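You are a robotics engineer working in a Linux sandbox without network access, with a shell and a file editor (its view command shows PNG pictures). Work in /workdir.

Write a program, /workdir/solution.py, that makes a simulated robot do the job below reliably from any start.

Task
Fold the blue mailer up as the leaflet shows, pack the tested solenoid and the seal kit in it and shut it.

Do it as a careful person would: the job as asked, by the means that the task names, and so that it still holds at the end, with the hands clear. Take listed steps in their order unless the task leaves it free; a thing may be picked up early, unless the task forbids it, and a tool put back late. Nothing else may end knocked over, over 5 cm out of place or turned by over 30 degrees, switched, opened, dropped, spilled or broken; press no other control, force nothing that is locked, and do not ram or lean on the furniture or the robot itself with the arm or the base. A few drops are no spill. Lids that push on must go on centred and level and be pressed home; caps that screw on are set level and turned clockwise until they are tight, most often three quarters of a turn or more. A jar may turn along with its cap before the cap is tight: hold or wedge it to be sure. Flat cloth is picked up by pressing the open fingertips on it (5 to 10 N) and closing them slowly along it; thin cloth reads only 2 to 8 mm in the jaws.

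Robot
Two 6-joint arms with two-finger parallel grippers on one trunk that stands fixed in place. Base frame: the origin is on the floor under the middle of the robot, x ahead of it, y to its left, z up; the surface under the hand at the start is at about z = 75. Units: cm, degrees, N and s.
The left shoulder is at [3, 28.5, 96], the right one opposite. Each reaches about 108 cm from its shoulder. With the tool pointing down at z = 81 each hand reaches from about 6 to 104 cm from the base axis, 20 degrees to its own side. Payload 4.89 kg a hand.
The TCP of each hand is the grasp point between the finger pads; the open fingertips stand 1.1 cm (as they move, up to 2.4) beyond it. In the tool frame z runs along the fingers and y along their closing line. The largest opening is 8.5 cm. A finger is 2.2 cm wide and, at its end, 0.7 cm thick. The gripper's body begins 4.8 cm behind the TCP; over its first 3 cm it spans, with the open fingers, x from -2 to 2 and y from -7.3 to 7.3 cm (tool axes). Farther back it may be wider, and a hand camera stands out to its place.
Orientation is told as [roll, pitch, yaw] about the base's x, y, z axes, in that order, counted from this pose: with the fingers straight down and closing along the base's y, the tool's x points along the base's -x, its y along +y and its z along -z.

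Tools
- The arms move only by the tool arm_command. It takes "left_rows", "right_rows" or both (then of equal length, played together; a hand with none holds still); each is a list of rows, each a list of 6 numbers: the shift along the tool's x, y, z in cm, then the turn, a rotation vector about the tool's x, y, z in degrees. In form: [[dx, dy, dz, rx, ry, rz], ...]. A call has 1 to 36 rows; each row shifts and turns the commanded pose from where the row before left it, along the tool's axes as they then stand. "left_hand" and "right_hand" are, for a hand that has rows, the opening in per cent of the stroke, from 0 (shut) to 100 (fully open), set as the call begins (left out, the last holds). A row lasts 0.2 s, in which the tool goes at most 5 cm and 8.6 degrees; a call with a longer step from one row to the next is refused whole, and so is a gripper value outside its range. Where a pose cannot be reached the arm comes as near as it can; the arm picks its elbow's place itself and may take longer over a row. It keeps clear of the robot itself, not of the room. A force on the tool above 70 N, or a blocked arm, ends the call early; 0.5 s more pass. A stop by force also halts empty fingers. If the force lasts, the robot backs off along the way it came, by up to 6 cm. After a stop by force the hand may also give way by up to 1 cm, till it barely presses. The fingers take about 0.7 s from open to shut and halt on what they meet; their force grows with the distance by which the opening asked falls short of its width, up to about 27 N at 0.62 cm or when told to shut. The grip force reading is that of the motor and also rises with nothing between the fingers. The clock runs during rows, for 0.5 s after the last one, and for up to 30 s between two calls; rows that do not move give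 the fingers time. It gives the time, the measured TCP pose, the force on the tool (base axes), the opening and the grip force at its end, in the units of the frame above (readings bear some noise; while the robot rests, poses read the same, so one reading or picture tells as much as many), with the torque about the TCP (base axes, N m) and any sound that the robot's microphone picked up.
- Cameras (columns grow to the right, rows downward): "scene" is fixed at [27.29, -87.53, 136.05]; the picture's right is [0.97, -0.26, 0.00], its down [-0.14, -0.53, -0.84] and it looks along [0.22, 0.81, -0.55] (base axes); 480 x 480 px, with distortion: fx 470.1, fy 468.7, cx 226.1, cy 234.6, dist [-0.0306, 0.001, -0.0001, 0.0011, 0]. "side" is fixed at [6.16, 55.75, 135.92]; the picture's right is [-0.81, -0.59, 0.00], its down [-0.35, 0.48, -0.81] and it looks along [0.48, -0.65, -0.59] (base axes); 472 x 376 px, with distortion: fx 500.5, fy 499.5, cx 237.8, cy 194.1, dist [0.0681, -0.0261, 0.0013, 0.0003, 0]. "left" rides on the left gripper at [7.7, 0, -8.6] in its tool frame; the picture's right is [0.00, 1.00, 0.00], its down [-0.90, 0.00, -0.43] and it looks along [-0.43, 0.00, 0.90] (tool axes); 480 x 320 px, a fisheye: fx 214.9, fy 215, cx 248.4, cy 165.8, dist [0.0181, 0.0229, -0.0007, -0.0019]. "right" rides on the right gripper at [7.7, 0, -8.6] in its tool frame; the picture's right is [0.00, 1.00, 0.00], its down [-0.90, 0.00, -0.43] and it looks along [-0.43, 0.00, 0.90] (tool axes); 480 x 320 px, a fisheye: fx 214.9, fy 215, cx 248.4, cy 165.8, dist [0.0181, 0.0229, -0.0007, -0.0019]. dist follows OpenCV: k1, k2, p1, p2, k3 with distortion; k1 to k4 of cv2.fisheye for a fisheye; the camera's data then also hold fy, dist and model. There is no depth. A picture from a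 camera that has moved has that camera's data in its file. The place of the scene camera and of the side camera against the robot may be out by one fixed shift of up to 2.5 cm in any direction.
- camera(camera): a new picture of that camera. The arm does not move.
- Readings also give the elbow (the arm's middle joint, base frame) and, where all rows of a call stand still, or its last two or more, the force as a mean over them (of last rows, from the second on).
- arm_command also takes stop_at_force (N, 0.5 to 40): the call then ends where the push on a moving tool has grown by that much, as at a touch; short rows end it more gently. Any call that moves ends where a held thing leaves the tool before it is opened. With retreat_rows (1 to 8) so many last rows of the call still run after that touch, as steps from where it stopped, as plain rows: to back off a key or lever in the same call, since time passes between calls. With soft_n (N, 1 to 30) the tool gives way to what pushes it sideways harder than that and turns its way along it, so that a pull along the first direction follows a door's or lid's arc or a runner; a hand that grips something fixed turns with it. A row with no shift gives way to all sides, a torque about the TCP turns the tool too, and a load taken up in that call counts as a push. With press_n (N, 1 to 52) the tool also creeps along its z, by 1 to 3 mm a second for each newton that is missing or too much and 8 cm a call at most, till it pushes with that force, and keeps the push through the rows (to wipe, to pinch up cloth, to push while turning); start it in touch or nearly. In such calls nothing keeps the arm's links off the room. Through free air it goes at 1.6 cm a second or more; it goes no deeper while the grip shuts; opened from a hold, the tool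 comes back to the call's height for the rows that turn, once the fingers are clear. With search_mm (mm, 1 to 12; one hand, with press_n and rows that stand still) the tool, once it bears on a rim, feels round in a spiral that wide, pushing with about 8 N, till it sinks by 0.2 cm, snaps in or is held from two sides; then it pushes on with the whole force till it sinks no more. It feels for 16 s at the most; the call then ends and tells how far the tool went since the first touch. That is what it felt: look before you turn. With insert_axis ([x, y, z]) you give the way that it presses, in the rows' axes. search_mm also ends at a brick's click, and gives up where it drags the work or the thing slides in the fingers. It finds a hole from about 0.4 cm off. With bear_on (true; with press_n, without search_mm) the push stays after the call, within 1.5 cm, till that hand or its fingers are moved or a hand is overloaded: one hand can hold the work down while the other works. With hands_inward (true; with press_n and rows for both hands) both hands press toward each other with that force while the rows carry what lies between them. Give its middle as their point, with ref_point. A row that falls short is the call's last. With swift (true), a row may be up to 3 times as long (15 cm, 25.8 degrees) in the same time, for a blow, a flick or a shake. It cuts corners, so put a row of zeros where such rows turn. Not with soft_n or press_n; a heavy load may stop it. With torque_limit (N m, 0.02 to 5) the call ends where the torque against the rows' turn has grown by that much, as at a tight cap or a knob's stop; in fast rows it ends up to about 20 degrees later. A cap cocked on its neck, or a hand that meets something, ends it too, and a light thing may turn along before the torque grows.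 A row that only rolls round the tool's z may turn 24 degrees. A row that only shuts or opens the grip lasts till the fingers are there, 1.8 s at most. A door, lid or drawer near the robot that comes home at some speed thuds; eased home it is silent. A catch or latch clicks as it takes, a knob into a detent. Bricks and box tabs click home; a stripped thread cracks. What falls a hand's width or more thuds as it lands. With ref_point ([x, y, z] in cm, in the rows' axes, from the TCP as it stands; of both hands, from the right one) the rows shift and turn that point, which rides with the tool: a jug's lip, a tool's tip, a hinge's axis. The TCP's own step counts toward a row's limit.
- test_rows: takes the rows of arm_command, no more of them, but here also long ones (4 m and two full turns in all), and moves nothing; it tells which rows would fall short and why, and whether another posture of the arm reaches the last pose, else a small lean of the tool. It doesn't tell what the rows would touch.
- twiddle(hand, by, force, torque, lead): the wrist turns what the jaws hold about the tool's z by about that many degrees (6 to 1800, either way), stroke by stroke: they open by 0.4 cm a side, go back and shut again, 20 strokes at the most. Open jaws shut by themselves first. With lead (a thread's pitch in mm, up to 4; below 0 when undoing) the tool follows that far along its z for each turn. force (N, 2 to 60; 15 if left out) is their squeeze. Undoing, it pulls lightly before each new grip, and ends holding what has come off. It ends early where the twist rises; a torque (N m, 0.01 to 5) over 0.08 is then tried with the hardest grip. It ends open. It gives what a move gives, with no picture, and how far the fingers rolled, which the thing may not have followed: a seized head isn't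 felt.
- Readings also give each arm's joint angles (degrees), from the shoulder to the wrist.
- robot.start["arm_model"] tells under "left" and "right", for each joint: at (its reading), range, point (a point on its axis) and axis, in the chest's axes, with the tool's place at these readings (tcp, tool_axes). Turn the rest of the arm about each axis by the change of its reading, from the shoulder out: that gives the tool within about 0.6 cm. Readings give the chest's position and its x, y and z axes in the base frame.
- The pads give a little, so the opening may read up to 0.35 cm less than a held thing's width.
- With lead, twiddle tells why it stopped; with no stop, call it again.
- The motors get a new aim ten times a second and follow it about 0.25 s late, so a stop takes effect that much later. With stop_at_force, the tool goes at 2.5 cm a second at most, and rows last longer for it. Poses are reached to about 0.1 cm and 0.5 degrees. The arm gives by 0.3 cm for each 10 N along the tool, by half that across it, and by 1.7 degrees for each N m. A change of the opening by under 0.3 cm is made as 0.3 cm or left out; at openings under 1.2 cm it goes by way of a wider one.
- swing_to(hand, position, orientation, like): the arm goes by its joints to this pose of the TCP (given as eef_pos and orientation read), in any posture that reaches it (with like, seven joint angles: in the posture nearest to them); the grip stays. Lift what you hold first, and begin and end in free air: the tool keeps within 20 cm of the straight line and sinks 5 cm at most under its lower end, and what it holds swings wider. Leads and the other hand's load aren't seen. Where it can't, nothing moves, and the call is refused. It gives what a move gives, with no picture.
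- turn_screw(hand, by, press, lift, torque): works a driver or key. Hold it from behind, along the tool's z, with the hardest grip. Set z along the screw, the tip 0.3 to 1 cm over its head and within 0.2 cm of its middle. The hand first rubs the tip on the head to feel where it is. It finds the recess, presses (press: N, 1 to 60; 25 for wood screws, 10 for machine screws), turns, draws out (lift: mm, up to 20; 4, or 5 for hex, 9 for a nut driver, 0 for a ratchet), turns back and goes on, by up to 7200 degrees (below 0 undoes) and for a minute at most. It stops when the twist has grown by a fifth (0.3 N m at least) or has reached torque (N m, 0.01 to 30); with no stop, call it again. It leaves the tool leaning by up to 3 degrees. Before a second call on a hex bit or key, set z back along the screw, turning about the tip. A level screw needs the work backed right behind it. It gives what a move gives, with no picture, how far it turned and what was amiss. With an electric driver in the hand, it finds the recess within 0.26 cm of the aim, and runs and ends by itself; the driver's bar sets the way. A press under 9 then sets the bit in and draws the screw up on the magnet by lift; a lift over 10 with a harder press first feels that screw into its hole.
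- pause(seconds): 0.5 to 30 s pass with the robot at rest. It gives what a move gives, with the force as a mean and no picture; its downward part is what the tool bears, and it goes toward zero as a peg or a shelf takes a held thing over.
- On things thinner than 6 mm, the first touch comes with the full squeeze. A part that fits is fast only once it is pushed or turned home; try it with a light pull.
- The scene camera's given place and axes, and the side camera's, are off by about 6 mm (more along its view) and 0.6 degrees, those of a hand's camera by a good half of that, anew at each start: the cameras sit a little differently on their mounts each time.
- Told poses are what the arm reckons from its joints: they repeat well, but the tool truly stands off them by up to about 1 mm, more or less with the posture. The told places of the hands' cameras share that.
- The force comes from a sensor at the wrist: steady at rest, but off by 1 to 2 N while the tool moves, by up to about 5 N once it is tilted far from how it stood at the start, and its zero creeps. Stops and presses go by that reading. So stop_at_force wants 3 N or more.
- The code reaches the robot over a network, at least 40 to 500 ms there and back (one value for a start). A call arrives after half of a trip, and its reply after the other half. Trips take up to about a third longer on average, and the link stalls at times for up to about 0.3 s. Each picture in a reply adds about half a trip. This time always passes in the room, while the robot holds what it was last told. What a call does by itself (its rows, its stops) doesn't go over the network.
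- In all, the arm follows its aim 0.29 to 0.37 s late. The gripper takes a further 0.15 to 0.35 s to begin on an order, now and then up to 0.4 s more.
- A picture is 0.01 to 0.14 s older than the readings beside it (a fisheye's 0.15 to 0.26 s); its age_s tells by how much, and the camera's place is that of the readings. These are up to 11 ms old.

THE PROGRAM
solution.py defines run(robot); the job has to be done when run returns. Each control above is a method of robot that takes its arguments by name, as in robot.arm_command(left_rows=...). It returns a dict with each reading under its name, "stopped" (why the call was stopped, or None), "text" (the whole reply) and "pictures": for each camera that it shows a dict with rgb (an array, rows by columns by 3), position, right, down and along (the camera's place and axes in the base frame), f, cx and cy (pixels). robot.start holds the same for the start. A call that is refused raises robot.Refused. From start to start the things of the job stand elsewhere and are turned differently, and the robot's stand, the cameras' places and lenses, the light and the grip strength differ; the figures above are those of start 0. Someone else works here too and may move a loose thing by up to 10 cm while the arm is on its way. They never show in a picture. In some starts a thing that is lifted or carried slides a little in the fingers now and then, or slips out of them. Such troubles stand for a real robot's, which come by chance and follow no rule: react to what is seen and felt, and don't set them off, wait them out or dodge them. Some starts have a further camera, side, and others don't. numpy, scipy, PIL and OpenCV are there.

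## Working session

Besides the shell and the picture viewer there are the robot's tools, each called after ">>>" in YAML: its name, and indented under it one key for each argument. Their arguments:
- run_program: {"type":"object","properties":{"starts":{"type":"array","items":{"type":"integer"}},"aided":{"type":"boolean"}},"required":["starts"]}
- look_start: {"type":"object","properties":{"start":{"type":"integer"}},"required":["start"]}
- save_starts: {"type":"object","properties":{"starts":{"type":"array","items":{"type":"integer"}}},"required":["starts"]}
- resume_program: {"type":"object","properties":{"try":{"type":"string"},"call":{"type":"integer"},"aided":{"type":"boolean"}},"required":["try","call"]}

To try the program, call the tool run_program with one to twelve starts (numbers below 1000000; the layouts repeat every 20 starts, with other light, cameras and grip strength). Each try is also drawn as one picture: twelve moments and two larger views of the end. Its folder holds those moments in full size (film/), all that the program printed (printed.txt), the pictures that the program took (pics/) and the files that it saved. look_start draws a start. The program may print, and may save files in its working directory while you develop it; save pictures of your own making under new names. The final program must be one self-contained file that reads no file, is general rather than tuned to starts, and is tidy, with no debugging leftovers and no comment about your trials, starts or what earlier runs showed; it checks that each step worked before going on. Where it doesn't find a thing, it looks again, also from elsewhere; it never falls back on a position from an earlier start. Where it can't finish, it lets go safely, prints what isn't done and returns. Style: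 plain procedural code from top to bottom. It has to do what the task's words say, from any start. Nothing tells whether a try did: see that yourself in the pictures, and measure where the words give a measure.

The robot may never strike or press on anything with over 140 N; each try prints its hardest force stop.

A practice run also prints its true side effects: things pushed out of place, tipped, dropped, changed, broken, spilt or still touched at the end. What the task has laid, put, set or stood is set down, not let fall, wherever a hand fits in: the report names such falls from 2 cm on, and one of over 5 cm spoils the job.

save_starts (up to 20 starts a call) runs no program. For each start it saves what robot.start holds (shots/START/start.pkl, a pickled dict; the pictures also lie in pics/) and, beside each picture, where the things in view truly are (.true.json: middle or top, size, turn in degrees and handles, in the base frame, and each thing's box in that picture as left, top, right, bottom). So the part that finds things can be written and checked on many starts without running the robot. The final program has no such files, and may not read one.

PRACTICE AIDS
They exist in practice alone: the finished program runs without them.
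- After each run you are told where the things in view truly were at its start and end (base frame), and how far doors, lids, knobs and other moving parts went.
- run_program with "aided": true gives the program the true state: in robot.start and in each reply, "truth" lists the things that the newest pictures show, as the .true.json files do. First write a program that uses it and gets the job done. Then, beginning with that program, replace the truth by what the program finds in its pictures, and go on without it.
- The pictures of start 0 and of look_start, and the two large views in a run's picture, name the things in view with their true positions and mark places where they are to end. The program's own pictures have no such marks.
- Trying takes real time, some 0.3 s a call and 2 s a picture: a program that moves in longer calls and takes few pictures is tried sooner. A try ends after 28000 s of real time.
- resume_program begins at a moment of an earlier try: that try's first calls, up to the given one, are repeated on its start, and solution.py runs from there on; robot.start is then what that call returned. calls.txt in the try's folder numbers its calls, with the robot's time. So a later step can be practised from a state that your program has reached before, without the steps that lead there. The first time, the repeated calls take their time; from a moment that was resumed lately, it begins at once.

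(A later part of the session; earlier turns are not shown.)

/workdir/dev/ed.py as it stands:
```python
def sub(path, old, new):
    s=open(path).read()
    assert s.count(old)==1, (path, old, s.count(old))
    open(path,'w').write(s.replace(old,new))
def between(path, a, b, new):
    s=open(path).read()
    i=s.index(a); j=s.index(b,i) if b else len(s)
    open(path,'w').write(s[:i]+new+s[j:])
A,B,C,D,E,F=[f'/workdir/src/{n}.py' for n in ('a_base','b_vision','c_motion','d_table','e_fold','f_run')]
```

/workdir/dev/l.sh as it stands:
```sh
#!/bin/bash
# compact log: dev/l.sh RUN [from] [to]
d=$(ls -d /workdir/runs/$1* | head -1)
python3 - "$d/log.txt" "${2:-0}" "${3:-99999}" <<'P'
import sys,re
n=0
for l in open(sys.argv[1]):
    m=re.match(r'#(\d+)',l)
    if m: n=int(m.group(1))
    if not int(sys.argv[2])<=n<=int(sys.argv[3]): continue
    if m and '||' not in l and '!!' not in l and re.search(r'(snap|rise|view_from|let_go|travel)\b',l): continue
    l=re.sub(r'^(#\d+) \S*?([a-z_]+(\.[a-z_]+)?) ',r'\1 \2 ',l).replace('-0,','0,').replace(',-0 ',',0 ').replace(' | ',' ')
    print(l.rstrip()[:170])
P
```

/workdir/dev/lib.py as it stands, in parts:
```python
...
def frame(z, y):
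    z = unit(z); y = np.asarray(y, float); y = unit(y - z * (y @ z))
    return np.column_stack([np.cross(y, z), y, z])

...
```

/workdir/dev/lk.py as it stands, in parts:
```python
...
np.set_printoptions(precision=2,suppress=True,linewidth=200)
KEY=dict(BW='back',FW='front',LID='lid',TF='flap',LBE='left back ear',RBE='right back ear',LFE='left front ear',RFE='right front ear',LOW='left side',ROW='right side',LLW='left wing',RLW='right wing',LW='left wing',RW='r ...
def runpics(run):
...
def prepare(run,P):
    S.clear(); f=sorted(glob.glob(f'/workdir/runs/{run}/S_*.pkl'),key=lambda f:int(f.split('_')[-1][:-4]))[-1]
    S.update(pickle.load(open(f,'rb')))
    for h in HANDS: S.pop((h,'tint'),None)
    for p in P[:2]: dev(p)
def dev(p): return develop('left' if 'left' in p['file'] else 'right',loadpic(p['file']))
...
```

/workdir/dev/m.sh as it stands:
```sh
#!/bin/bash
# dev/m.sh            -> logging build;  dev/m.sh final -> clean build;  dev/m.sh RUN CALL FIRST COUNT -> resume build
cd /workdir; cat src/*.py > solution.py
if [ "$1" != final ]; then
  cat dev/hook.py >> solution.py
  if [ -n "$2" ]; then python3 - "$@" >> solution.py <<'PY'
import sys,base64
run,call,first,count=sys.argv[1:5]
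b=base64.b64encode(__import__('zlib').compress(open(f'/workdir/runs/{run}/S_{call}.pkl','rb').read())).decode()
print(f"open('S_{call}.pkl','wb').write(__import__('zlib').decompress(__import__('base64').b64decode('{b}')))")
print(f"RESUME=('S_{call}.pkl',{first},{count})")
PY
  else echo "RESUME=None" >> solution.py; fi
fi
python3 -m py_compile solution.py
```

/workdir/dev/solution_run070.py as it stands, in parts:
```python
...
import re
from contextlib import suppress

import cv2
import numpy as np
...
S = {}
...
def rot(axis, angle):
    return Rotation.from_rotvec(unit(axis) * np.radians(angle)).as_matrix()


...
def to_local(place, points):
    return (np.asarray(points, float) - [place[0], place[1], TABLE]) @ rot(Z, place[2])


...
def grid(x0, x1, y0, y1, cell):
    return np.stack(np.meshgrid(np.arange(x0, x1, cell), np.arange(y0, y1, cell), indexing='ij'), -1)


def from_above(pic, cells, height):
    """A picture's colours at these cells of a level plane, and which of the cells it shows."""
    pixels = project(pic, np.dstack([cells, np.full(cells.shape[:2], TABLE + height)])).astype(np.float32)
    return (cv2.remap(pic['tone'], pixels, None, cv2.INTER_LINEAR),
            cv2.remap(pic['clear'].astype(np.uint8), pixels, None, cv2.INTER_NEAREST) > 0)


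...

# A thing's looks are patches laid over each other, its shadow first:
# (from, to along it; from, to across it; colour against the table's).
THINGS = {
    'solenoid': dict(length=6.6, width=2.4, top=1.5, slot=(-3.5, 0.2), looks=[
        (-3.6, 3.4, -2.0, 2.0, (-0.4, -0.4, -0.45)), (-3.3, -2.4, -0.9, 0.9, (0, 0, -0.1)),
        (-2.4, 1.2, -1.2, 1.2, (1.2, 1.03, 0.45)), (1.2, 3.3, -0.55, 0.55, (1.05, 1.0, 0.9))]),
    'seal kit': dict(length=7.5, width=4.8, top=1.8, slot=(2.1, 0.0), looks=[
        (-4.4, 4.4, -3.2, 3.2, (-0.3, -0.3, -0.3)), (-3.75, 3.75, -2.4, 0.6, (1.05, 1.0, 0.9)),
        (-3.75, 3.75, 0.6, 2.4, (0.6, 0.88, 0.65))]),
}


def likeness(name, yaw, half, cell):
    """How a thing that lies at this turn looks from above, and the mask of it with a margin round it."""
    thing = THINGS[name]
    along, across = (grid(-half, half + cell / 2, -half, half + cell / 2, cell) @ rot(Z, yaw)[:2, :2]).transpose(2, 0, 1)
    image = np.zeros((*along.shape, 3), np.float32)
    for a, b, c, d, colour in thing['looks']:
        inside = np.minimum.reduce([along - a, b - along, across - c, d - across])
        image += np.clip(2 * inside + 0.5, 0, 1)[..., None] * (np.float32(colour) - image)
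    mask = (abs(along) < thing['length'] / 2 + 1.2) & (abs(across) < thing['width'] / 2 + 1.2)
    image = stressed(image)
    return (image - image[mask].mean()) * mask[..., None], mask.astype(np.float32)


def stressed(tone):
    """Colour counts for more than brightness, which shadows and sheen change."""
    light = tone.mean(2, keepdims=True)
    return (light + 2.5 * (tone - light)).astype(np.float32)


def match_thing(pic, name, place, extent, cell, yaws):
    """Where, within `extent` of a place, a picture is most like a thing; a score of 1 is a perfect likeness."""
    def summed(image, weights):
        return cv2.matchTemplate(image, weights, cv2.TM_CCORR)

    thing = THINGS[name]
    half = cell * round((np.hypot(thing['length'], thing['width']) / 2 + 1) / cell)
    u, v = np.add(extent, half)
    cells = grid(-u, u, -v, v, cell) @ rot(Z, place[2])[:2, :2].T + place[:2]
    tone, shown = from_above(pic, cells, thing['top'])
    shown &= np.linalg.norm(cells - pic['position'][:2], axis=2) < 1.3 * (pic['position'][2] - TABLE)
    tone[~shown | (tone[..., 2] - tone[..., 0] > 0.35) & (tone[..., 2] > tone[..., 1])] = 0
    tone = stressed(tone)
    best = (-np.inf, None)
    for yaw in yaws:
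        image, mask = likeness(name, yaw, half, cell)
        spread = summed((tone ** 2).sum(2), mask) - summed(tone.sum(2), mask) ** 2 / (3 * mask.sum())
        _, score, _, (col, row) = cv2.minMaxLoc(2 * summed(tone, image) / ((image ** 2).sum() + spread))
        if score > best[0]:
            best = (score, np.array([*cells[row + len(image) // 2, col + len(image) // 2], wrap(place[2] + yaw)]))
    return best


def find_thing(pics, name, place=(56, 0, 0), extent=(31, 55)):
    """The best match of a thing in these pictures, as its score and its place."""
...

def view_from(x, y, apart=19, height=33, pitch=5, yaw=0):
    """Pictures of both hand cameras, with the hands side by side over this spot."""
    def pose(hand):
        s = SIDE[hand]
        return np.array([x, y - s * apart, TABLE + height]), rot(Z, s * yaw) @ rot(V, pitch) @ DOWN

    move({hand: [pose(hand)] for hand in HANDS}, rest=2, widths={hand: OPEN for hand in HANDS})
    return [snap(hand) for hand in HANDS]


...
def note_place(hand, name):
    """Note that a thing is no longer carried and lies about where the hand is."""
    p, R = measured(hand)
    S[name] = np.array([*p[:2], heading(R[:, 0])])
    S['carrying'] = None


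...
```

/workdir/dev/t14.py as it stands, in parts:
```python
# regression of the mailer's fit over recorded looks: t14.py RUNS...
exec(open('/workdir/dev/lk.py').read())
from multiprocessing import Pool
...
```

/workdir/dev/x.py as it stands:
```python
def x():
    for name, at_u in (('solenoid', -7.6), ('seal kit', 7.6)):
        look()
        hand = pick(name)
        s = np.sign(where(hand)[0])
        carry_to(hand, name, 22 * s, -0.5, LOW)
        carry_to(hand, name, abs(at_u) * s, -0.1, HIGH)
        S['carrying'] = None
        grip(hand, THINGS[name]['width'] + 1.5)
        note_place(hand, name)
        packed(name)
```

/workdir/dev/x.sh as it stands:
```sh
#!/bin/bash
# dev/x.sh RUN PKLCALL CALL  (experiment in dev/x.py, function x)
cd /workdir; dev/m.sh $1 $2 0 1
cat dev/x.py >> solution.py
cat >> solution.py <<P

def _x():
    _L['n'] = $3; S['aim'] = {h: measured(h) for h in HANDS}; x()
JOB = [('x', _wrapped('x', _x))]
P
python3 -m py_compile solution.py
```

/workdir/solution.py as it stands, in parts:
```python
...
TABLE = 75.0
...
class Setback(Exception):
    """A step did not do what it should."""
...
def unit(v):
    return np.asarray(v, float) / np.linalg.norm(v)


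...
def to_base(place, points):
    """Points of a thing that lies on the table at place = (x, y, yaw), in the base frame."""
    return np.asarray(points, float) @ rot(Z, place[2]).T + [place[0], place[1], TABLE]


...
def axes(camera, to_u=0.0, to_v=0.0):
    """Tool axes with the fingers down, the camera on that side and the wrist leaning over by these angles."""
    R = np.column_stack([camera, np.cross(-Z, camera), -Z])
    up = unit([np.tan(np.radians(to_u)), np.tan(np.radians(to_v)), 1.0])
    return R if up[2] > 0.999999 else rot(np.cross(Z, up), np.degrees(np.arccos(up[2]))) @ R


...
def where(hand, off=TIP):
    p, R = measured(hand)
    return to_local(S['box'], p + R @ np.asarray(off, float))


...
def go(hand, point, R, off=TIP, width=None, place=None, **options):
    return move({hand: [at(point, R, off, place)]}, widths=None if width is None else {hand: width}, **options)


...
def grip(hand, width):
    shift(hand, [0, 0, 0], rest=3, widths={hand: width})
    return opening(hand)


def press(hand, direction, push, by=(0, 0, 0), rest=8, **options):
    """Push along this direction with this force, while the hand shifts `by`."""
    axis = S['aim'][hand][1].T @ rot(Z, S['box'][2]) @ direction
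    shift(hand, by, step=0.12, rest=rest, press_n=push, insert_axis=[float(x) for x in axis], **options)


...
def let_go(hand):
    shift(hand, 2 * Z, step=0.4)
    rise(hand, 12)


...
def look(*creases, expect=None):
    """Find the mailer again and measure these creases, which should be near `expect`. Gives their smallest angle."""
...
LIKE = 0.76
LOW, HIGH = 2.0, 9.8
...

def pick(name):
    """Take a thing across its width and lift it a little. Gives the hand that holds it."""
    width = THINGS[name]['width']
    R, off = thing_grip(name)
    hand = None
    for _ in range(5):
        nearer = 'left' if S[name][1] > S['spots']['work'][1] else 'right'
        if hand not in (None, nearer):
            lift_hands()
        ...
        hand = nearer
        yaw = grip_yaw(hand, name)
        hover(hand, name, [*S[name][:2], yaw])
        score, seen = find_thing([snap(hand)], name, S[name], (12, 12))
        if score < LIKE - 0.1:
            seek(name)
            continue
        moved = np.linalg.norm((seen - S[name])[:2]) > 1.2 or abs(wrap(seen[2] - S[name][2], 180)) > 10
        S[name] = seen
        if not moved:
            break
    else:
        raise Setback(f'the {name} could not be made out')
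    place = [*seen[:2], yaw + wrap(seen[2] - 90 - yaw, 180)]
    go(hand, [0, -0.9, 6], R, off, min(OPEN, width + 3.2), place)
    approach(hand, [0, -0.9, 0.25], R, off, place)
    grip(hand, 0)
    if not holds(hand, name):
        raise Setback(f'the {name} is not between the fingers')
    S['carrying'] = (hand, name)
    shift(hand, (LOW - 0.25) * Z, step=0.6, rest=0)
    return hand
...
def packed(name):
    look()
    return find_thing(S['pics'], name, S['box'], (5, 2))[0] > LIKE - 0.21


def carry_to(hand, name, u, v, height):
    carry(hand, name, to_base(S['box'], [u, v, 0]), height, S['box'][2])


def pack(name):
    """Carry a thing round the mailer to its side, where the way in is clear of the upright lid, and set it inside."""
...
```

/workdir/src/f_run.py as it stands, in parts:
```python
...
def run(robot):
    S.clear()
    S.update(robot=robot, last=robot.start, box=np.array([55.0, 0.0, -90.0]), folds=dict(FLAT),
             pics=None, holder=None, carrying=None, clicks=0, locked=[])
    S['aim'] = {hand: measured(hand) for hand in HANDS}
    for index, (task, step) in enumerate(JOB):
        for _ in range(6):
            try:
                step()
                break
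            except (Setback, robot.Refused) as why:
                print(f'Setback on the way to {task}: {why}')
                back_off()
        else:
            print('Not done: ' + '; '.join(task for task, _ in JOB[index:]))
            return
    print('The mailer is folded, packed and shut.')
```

>>> resume_program:
  try: "066_start120"
  call: 317
  aided: true

```text
start 120: the program ran to its end; ended at 910 s after 37 calls; force stops 0; side effects: post solenoid was dropped, not set down; post seals was dropped, not set down; tested solenoid was let fall 9 cm into its place; seal kit was let fall 9 cm into its place; picture: runs/081_start120/film.png
truly, at the start (base frame, cm): blue mailer middle [42.8, -8.4, 75.1], turned -82.0 degrees; tested solenoid middle [38.9, 21.1, 76.2], turned 161.0 degrees; blue mailer inside top [43.2, -8.4, 75.3], turned -82.0 degrees; seal kit middle [40.6, -40.0, 75.9], turned -38.0 degrees; blue mailer right inner wall middle [45.7, -27.9, 75.1], turned to 0.0 degrees (shut 90.0, open 0.0); red spool middle [48.5, -55.1, 77.6], turned -90.0 degrees; blue mailer right wall top middle [45.1, -24.4, 75.1], turned to 0.0 degrees (shut 90.0, open 0.0); blue spring middle [41.0, -55.1, 76.7], turned -90.0 degrees; gold spool middle [48.5, -59.7, 77.5], turned -90.0 degrees; blue mailer right outer wall middle [44.6, -20.9, 75.1], turned to -0.0 degrees (shut 90.0, open 0.0); blue mailer left lid wing middle [58.8, 4.6, 75.1], turned to 0.0 degrees (shut 90.0, open 0.0); green spring middle [41.0, -59.7, 76.6], turned -90.0 degrees; blue mailer left back ear middle [49.8, 4.2, 75.1], turned to 0.0 degrees (shut 90.0, open 0.0); blue mailer right back ear middle [53.1, -18.5, 75.1], turned to 0.0 degrees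 (shut 90.0, open 0.0); blue mailer right front ear middle [35.8, -21.1, 75.1], turned to -0.0 degrees (shut 90.0, open 0.0); black spool middle [48.5, -64.3, 77.4], turned -90.0 degrees
truly, at the end (base frame, cm): blue mailer middle [50.0, -6.7, 75.1], turned -90.0 degrees; tested solenoid middle [49.4, -3.3, 76.5], turned -165.0 degrees; blue mailer inside top [50.4, -6.7, 75.3], turned -90.0 degrees; seal kit middle [50.0, -9.8, 76.2], turned 2.0 degrees; blue mailer right lid wing middle [56.0, -17.3, 87.2], turned to -3.5 degrees (shut 90.0, open 0.0); blue mailer tuck flap middle [55.9, -6.7, 95.5], turned to 4.8 degrees (shut 90.0, open 0.0); blue mailer left lid wing middle [56.2, 3.8, 87.2], turned to -4.8 degrees (shut 90.0, open 0.0); blue mailer lid middle [55.9, -6.7, 87.1], turned to -1.2 degrees (shut 90.0, open 0.0); blue mailer right wall top middle [49.9, -15.7, 81.6], turned to 93.2 degrees (shut 90.0, open 0.0); blue mailer left wall top middle [50.0, 2.3, 81.6], turned to 93.0 degrees (shut 90.0, open 0.0); blue mailer right back ear middle [53.1, -15.7, 78.3], turned to 89.5 degrees (shut 90.0, open 0.0); blue mailer right outer wall middle [49.9, -16.1, 78.4], turned to 89.6 degrees (shut 90.0, open 0.0); blue mailer left back ear middle [53.2, 2.3, 78.3], turned to 89.5 degrees (shut 90.0, open 0.0); blue mailer left outer wall middle [50.0, 2.6, 78.4], turned to 89.6 degrees (shut 90.0, open 0.0); blue mailer right inner wall middle [49.9, -15.3, 78.4], turned to 86.2 degrees (shut 90.0, open 0.0); blue mailer left inner wall middle [50.0, 1.9, 78.4], turned to 86.4 degrees (shut 90.0, open 0.0)
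truly, parts that move: blue mailer right inner wall turns from 90 (shut) to 0 (open) degrees: 0 at the start, 0 to 108.4 on the way, 86.2 at the end; blue mailer right wall top turns from 90 (shut) to 0 (open) degrees: 0 at the start, 0 to 98.6 on the way, 93.2 at the end; blue mailer right outer wall turns from 90 (shut) to 0 (open) degrees: -0 at the start, -0 to 90.4 on the way, 89.6 at the end; blue mailer left lid wing turns from 90 (shut) to 0 (open) degrees: 0 at the start, -17.4 to 0.1 on the way, -4.8 at the end; blue mailer left back ear turns from 90 (shut) to 0 (open) degrees: 0 at the start, -78 to 169.6 on the way, 89.5 at the end; blue mailer right back ear turns from 90 (shut) to 0 (open) degrees: 0 at the start, -78 to 167.4 on the way, 89.5 at the end; blue mailer right front ear turns from 90 (shut) to 0 (open) degrees: -0 at the start, -74.5 to 172 on the way, 89.5 at the end; blue mailer left wall top turns from 90 (shut) to 0 (open) degrees: 0 at the start, -0.6 to 99.4 on the way, 93 at the end
The mailer is folded, packed and shut.
```

```bash
cd /workdir; cat > dev/last.py <<'E'
import cv2,glob,numpy as np,sys
f=sorted(glob.glob(f'/workdir/runs/{sys.argv[1]}*/pics/*.png'))[-2:]
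ims=[]
for x in f:
    im=cv2.imread(x); b=im.astype(int); m=(b[...,0]-b[...,2]>50); r,c=np.nonzero(m[:220]); r,c=int(np.median(r)),int(np.median(c))
    r0,c0=max(r-65,0),min(max(c-85,0),310); ims.append(cv2.resize(im[r0:r0+120,c0:c0+170],None,fx=2.5,fy=2.5,interpolation=cv2.INTER_CUBIC))
cv2.imwrite('/workdir/v/a.png',np.hstack(ims))
E
python3 dev/last.py 081; grep -o "@@ s.*\|sol\[[^ ]*\|kit\[[^ ]*\|box\[[^ ]*" runs/081*/log.txt | tr '\n' ' '
```

```text
box[50.0,-6.8,75.1]-91 kit[57.8,-52.0,75.9]0 sol[67.9,19.2,76.2]-90 @@ solenoid 0.86 [68.2  19.12  0.2 ] sol[67.8,19.1,78.0]-90 sol[49.7,15.6,77.9]-91t1 sol[49.7,15.6,85.7]-91t1 sol[49.9,1.0,85.7]-91 sol[49.4,-3.3,76.5]-169t90 @@ solenoid 0.78 [49.57 -3.48 17.23] @@ seal kit 0.83 [ 57.95 -52.05  -0.3 ] kit[57.8,-52.0,77.6]0 kit[49.4,-28.5,77.5]-1 kit[49.5,-28.5,85.3]-1 kit[50.0,-14.0,85.3]-1 kit[50.0,-9.8,76.2]2t180 sol[49.4,-3.3,76.5]-165t90 @@ seal kit 0.47 [ 49.77 -10.07 179.11] 
```

View /workdir/v/a.png

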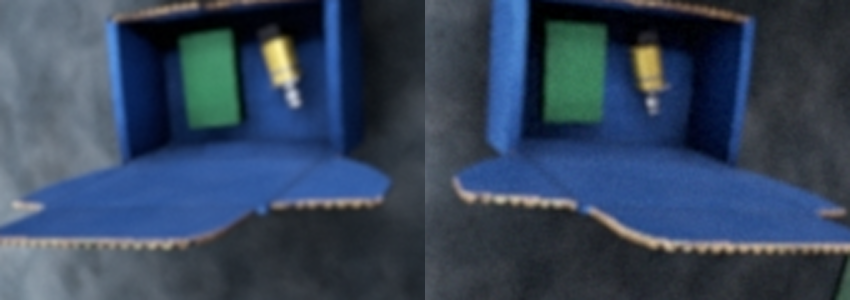

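```bash
cd /workdir/dev; cat > e1.py <<'E'
from ed import *
between(B, "# A thing's looks are", "def stressed", '''# A thing's looks are patches laid over each other, its shadow first:
# (from, to along it; from, to across it; colour against the table's). It may land on its back if it falls.
THINGS = {
    'solenoid': dict(length=6.6, width=2.4, top=1.5, slot=(-3.5, 0.2), face=[
        (-3.6, 3.4, -2.0, 2.0, (-0.4, -0.4, -0.45)), (-3.3, -2.4, -0.9, 0.9, (0, 0, -0.1)),
        (-2.4, 1.2, -1.2, 1.2, (1.2, 1.03, 0.45)), (1.2, 3.3, -0.55, 0.55, (1.05, 1.0, 0.9))]),
    'seal kit': dict(length=7.5, width=4.8, top=1.8, slot=(2.1, 0.0), face=[
        (-4.4, 4.4, -3.2, 3.2, (-0.3, -0.3, -0.3)), (-3.75, 3.75, -2.4, 0.6, (1.05, 1.0, 0.9)),
        (-3.75, 3.75, 0.6, 2.4, (0.6, 0.88, 0.65))], back=[
        (-4.4, 4.4, -3.2, 3.2, (-0.3, -0.3, -0.3)), (-3.75, 3.75, -2.4, 2.4, (-0.1, 0.55, 0.05))]),
}


def likeness(thing, side, yaw, half, cell):
    """How a thing that lies at this turn looks from above, and the mask of it with a margin round it."""
    along, across = (grid(-half, half + cell / 2, -half, half + cell / 2, cell) @ rot(Z, yaw)[:2, :2]).transpose(2, 0, 1)
    image = np.zeros((*along.shape, 3), np.float32)
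    for a, b, c, d, colour in thing[side]:
        inside = np.minimum.reduce([along - a, b - along, across - c, d - across])
        image += np.clip(2 * inside + 0.5, 0, 1)[..., None] * (np.float32(colour) - image)
    mask = (abs(along) < thing['length'] / 2 + 1.2) & (abs(across) < thing['width'] / 2 + 1.2)
    image = stressed(image)
    return (image - image[mask].mean()) * mask[..., None], mask.astype(np.float32)


''')
sub(B, '''    for yaw in yaws:
        image, mask = likeness(name, yaw, half, cell)
''', '''    for side, yaw in product(['face', 'back'] if 'back' in thing and name in S['fallen'] else ['face'], yaws):
        image, mask = likeness(thing, side, yaw, half, cell)
''')
sub(A, "from contextlib import suppress\n", "from contextlib import suppress\nfrom itertools import product\n")
sub(F, "clicks=0, locked=[])", "clicks=0, locked=[], fallen=[])")
sub(F, "        else:\n            note_place(hand, name)\n", "        else:\n            note_place(hand, name)\n            S['fallen'].append(name)\n")
E
python3 e1.py; cat > t15.py <<'E'
exec(open('/workdir/dev/lk.py').read())
P=runpics('081_start120'); Q=runpics('066_start120'); prepare('066_start120',Q); S['fallen']=['seal kit']
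for p in P[-2:]:
    pic=dev(p); k=p['T']['kit']
    t,_=from_above(pic,grid(-1.5,1.5,-1.5,1.5,.3)+k[:2],2.1); print(t.mean((0,1)), find_thing([pic],'seal kit',p['T']['box'],(5,2)), find_thing([pic],'seal kit',p['T']['box'],(7,4)))
for run in sys.argv[1:]:
    P=runpics(run); prepare(run,P); S['fallen']=['seal kit']; out=run[-3:]+':'
    for a,b in zip(P,P[1:]):
        if 'packed' in a['who'] and b['n']==a['n']+1 or 'view_from' in a['who'] and b['n']==a['n']+1 and a['folds']['left side']>80 and a['folds']['left wing']<30:
            T=a['T']; pics=[dev(a),dev(b)]
            for name,k in (('solenoid','sol'),('seal kit','kit')):
                u,v,_=to_local(T['box'],[*T[k][:2],75]); sc,pl=find_thing(pics,name,T['box'],(7,3.5))
                out+=' %s%s%.2f'%(k[0],'+' if abs(u)<8 and abs(v)<5 else '-',sc)
    print(out.replace('0.','.'))
E
python3 t15.py $(cd ../runs; ls -d 066_* 063_start10* 063_start11[0-4] )
```

```text
[0. 0. 0.] (0.0, array([  46.91,   -0.55, -101.  ])) (0.0, array([  44.94,    1.49, -101.  ]))
[0.13 0.75 0.36] (0.7069199681282043, array([51.28, -9.99, -9.  ])) (0.7069199681282043, array([51.28, -9.99, -9.  ]))
108: s-.21 k-.41 s+.83 k-.42 s+.82 k+.72
109: s-.25 k-.33 s+.69 k-.42 s+.60 k+.70
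110: s-.21 k-.32 s+.76 k-.39 s+.75 k+.81
111: s-.23 k-.42 s+.63 k-.42 s+.55 k+.68
112: s-.21 k-.45 s+.78 k-.38 s+.76 k+.84
113: s-.19 k-.36 s+.77 k-.40 s+.77 k+.84
114: s-.18 k-.35 s+.76 k-.41 s+.73 k+.77
120: s-.20 k-.43 s+.83 k-.44 s+.81 k+.75
121: s-.26 k-.31 s+.64 k-.42 s+.63 k+.72
122: s-.21 k-.44 s+.73 k-.43 s+.69 k+.83
123: s-.20 k-.32 s+.82 k-.43 s+.84 k+.84
124: s-.18 k-.32 s+.76 k-.40 s+.77 k+.72
125: s-.20 k-.33 s+.63 k-.41 s+.64 k+.73
126: s-.21 k-.46 s+.78 k-.50 s+.77 k+.91
127: s-.20 k-.35 s+.61 k-.42 s+.54 k+.67
135: s-.18 k-.39 s+.81 k-.41 s+.80 k+.84
136: s-.21 k-.35 s+.59 k-.41 s+.60 k+.72
137: s-.21 k-.40 s-.20 k-.38 s+.81 k-.41 s+.80 k+.71
139: s-.21 k-.39 s+.67 k-.41 s+.57 k+.65
```

```bash
cd /workdir/dev; cat > e1.py <<'E'
from ed import *
sub(B, "(-0.1, 0.55, 0.05)", "(0.1, 0.72, 0.32)")
sub(B, "slot=(-3.5, 0.2), face=[", "slot=(-3.5, 0.2), like_in_box=0.42, face=[")
sub(B, "slot=(2.1, 0.0), face=[", "slot=(2.1, 0.0), like_in_box=0.56, face=[")
sub(E, "S['box'], (5, 2))[0] > LIKE - 0.21", "S['box'], (7, 3.5))[0] > THINGS[name]['like_in_box']")
sub(D, '''def pick(name):''', '''def beside_mailer(name):
    """The way from the folded mailer's walls to a thing, in the mailer frame."""
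    point = to_local(S['box'], [*S[name][:2], TABLE])
    return point - np.clip(point, [-9.5, -5.8, 0], [9.5, 5.8, 0])


def draw_away(hand, name):
    """Press on a thing that lies too close to the mailer to be taken, and slide it away."""
    point, R = to_local(S['box'], [*S[name][:2], TABLE]), axes(-V, 0, -10)
    if not beside_mailer(name).any():
        raise Setback(f'the {name} lies on the mailer')
    away = (11 - np.linalg.norm(beside_mailer(name))) * unit(beside_mailer(name))
    go(hand, point + 10 * Z, R, width=0)
    if not go(hand, point + Z, R, step=0.25, stop_at_force=5):
        raise Setback(f'the {name} was not felt')
    press(hand, -Z, 7, away, rest=0)
    S[name][:2] = to_base(S['box'], point + away)[:2]
    let_go(hand)


def pick(name):''')
sub(D, '''        S[name] = seen
        if not moved:
            break
''', '''        S[name] = seen
        if S['locked'] and np.linalg.norm(beside_mailer(name)) < width / 2 + 5.5:
            draw_away(hand, name)
        elif not moved:
            break
''')
E
python3 e1.py; sed -i 's/^for p in P\[-2:\]:/print([(p["n"],p["file"][-14:]) for p in P], sorted(glob.glob("\/workdir\/runs\/081_start120\/pics\/*.png"))[-1])\nfor p in P[-2:]:/' t15.py; python3 t15.py 066_start126 066_start120 063_start112; cat > x.py <<'E'
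_todo = [('seal kit', 10.6), ('solenoid', 12.6)]
def x():
    for name in THINGS:
        if _todo and _todo[-1][0] == name:
            at_u = _todo.pop()[1]
            look()
            hand = pick(name)
            s = np.sign(where(hand)[0])
            carry_to(hand, name, 22 * s, -0.5, LOW)
            carry_to(hand, name, abs(at_u) * s, -0.3, HIGH)
            grip(hand, THINGS[name]['width'] + 1.5)
            raise Setback('induced')
        pack(name)
E
cd ..; dev/x.sh 066_start120 317 317; sed -i "s/^JOB = \[('x'/def _x():\n    S['aim'] = {h: measured(h) for h in HANDS}; S['locked'] = ['left', 'right']; x()\nJOB = [('x'/" solution.py
```

```text
[(319, '/368_right.png'), (320, 's/370_left.png'), (324, '/371_right.png'), (336, 's/375_left.png'), (337, 's/388_left.png'), (341, '/389_right.png'), (353, '/393_right.png'), (354, 's/406_left.png')] /workdir/runs/081_start120/pics/407_right.png
[0. 0. 0.] (0.0, array([  46.91,   -0.55, -101.  ])) (0.0, array([  44.94,    1.49, -101.  ]))
[0.13 0.75 0.36] (0.7194187045097351, array([51.13, -9.97, -1.  ])) (0.7194187045097351, array([51.13, -9.97, -1.  ]))
126: s-.21 k-.46 s+.78 k-.50 s+.77 k+.91
120: s-.20 k-.43 s+.83 k-.44 s+.81 k+.75
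112: s-.21 k-.45 s+.78 k-.38 s+.76 k+.84
```

>>> resume_program:
  try: "066_start120"
  call: 317
  aided: true

```text
start 120: the program ran to its end; ended at 1563 s after 334 calls; force stops 0; side effects: post solenoid was dropped, not set down; tested solenoid was let fall 9 cm into its place; picture: runs/082_start120/film.png
truly, at the start (base frame, cm): blue mailer middle [42.8, -8.4, 75.1], turned -82.0 degrees; tested solenoid middle [38.9, 21.1, 76.2], turned 161.0 degrees; blue mailer inside top [43.2, -8.4, 75.3], turned -82.0 degrees; seal kit middle [40.6, -40.0, 75.9], turned -38.0 degrees; blue mailer right inner wall middle [45.7, -27.9, 75.1], turned to 0.0 degrees (shut 90.0, open 0.0); red spool middle [48.5, -55.1, 77.6], turned -90.0 degrees; blue mailer right wall top middle [45.1, -24.4, 75.1], turned to 0.0 degrees (shut 90.0, open 0.0); blue spring middle [41.0, -55.1, 76.7], turned -90.0 degrees; gold spool middle [48.5, -59.7, 77.5], turned -90.0 degrees; blue mailer right outer wall middle [44.6, -20.9, 75.1], turned to -0.0 degrees (shut 90.0, open 0.0); blue mailer left lid wing middle [58.8, 4.6, 75.1], turned to 0.0 degrees (shut 90.0, open 0.0); green spring middle [41.0, -59.7, 76.6], turned -90.0 degrees; blue mailer left back ear middle [49.8, 4.2, 75.1], turned to 0.0 degrees (shut 90.0, open 0.0); blue mailer right back ear middle [53.1, -18.5, 75.1], turned to 0.0 degrees (shut 90.0, open 0.0); blue mailer right front ear middle [35.8, -21.1, 75.1], turned to -0.0 degrees (shut 90.0, open 0.0); black spool middle [48.5, -64.3, 77.4], turned -90.0 degrees
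truly, at the end (base frame, cm): blue mailer middle [51.0, -7.2, 75.1], turned -87.0 degrees; tested solenoid middle [61.3, 7.5, 76.2], turned 107.0 degrees; blue mailer inside top [51.4, -7.2, 75.3], turned -87.0 degrees; seal kit middle [57.8, -52.0, 75.9], turned 0.0 degrees; blue mailer tuck flap middle [56.5, -6.9, 95.5], turned to 4.7 degrees (shut 90.0, open 0.0); blue mailer right lid wing middle [57.4, -17.5, 87.2], turned to -3.5 degrees (shut 90.0, open 0.0); blue mailer lid middle [56.7, -6.9, 87.1], turned to -0.1 degrees (shut 90.0, open 0.0); blue mailer right wall top middle [51.5, -16.2, 81.6], turned to 93.0 degrees (shut 90.0, open 0.0); blue mailer left lid wing middle [56.3, 3.7, 87.2], turned to -3.8 degrees (shut 90.0, open 0.0); blue mailer right outer wall middle [51.5, -16.5, 78.4], turned to 89.6 degrees (shut 90.0, open 0.0); blue mailer right inner wall middle [51.4, -15.8, 78.4], turned to 86.3 degrees (shut 90.0, open 0.0); blue mailer back wall middle [56.6, -6.9, 78.4], turned to 89.9 degrees (shut 90.0, open 0.0); blue mailer left wall top middle [50.5, 1.8, 81.6], turned to 92.9 degrees (shut 90.0, open 0.0); blue mailer front wall middle [45.3, -7.5, 78.4], turned to 89.9 degrees (shut 90.0, open 0.0); blue mailer left outer wall middle [50.5, 2.1, 78.4], turned to 89.6 degrees (shut 90.0, open 0.0); blue mailer left inner wall middle [50.6, 1.4, 78.4], turned to 86.5 degrees (shut 90.0, open 0.0)
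truly, parts that move: blue mailer right inner wall turns from 90 (shut) to 0 (open) degrees: 0 at the start, 0 to 86.3 on the way, 86.3 at the end; blue mailer right wall top turns from 90 (shut) to 0 (open) degrees: 0 at the start, 0 to 93.2 on the way, 93 at the end; blue mailer right outer wall turns from 90 (shut) to 0 (open) degrees: -0 at the start, -0 to 89.6 on the way, 89.6 at the end; blue mailer left lid wing turns from 90 (shut) to 0 (open) degrees: 0 at the start, -4.8 to 0 on the way, -3.8 at the end; blue mailer left back ear turns from 90 (shut) to 0 (open) degrees: 0 at the start, 0 to 89.5 on the way, 89.5 at the end; blue mailer right back ear turns from 90 (shut) to 0 (open) degrees: 0 at the start, 0 to 89.5 on the way, 89.5 at the end; blue mailer right front ear turns from 90 (shut) to 0 (open) degrees: -0 at the start, -0 to 89.5 on the way, 89.5 at the end; blue mailer right lid wing turns from 90 (shut) to 0 (open) degrees: -3.5 at the start, -3.5 to -3.5 on the way, -3.5 at the end
Setback on the way to x: induced
Setback on the way to x: the solenoid could not be made out
Setback on the way to x: the solenoid could not be made out
Setback on the way to x: the solenoid could not be made out
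Setback on the way to x: the solenoid could not be made out
Setback on the way to x: the solenoid could not be made out
Not done: x
```

```bash
cd /workdir; dev/l.sh 082 | grep 'draw_away\|!!\|@@ s\|t90\|t18\|t[1-9][0-9]' | cut -c1-150
```

```text
  @@ solenoid 0.86 [68.2  19.12  0.2 ]
#333 x.grip l -12.6,-0.1,10.0 F1,0,0 w3.96 !!HEARD thud || sol[60.0,8.6,76.2]118
  !!SETBACK induced
  @@ solenoid 0.20 [45.72 -0.85  1.12]
  @@ solenoid 0.29 [46.62  1.92  9.3 ]
  @@ solenoid 0.85 [  59.88    8.4  -154.  ]
  @@ solenoid 0.83 [  59.52    8.22 -154.  ]
#359 pick.draw_away l -14.9,9.0,10.0 F1,0,0 || box[49.9,-8.2,75.1]-94
#360 pick.draw_away l -14.9,9.1,3.1 F1,0,0 touch
#361 draw_away.press l -18.5,11.3,0.5 F1,0,0 || box[50.1,-7.9,75.1]-90 sol[61.1,7.6,76.2]112
#362 draw_away.press l -18.9,11.4,2.4 F1,0,0
  @@ solenoid 0.76 [  60.61    7.3  -158.  ]
#370 pick.draw_away l -14.1,10.2,10.0 F1,0,0
#371 pick.draw_away l -14.1,10.0,3.2 F1,0,1 touch
#372 draw_away.press l -17.3,12.9,1.4 F0,0,3 || box[50.3,-7.9,78.6]-88t19 sol[61.3,7.5,76.2]107
#373 draw_away.press l -17.5,13.2,1.8 F2,0,0 || box[50.5,-7.6,75.1]-88
  @@ solenoid 0.73 [  60.61    7.06 -162.  ]
#381 pick.draw_away l -13.8,10.1,10.0 F1,0,1
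#382 pick.draw_away l -13.7,10.2,3.5 F1,-1,1 touch
#383 draw_away.press l -17.0,13.1,2.1 F0,0,4 || box[50.7,-7.2,78.3]-87t17
#384 draw_away.press l -17.2,13.5,1.8 F2,0,1 || box[51.0,-7.2,75.1]-87
  @@ solenoid 0.84 [  61.18    7.43 -162.  ]
  !!SETBACK the solenoid could not be made out
  @@ solenoid 0.19 [46.71 -1.27  4.57]
  @@ solenoid 0.31 [60.42  7.18 38.  ]
  @@ solenoid 0.84 [  61.03    7.25 -164.  ]
  @@ solenoid 0.32 [60.26  7.03 36.  ]
  @@ solenoid 0.84 [  61.18    7.28 -164.  ]
  @@ solenoid 0.33 [60.2   7.08 38.  ]
  @@ solenoid 0.85 [  61.18    7.28 -164.  ]
  @@ solenoid 0.27 [60.37  7.24 38.  ]
  @@ solenoid 0.84 [  61.03    7.25 -164.  ]
  @@ solenoid 0.39 [60.38  7.13 38.  ]
  @@ solenoid 0.84 [  61.03    7.25 -164.  ]
  !!SETBACK the solenoid could not be made out
  @@ solenoid 0.20 [ 48.84 -12.97 -97.28]
  @@ solenoid 0.32 [60.38  7.13 36.  ]
  @@ solenoid 0.84 [  61.03    7.25 -164.  ]
  @@ solenoid 0.34 [60.26  7.03 38.  ]
  @@ solenoid 0.84 [  61.18    7.28 -164.  ]
  @@ solenoid 0.37 [60.31  7.18 38.  ]
  @@ solenoid 0.84 [  61.03    7.25 -164.  ]
  @@ solenoid 0.35 [60.26  7.03 38.  ]
  @@ solenoid 0.84 [  61.18    7.28 -164.  ]
  @@ solenoid 0.34 [60.2   7.08 38.  ]
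  @@ solenoid 0.84 [  61.18    7.28 -164.  ]
  !!SETBACK the solenoid could not be made out
  @@ solenoid 0.19 [ 48.77 -12.92 -95.  ]
  @@ solenoid 0.33 [60.41  7.06 36.  ]
  @@ solenoid 0.83 [  61.03    7.25 -164.  ]
  @@ solenoid 0.38 [60.38  7.13 38.  ]
  @@ solenoid 0.84 [  61.03    7.25 -164.  ]
  @@ solenoid 0.36 [60.38  7.13 38.  ]
  @@ solenoid 0.83 [  61.03    7.25 -164.  ]
  @@ solenoid 0.35 [60.38  7.13 38.  ]
  @@ solenoid 0.84 [  61.03    7.25 -164.  ]
  @@ solenoid 0.39 [60.38  7.13 36.  ]
  @@ solenoid 0.84 [  61.18    7.28 -164.  ]
  !!SETBACK the solenoid could not be made out
  @@ solenoid 0.19 [46.26 -1.26 -5.24]
  @@ solenoid 0.30 [60.37  7.24 38.  ]
  @@ solenoid 0.83 [  61.03    7.25 -164.  ]
  @@ solenoid 0.35 [60.26  7.03 36.  ]
  @@ solenoid 0.84 [  61.03    7.25 -164.  ]
  @@ solenoid 0.30 [60.38  7.13 36.  ]
  @@ solenoid 0.83 [  61.03    7.25 -164.  ]
  @@ solenoid 0.33 [60.26  7.03 36.  ]
  @@ solenoid 0.83 [  61.03    7.25 -164.  ]
  @@ solenoid 0.32 [60.26  7.03 36.  ]
  @@ solenoid 0.84 [  61.03    7.25 -164.  ]
  !!SETBACK the solenoid could not be made out
```

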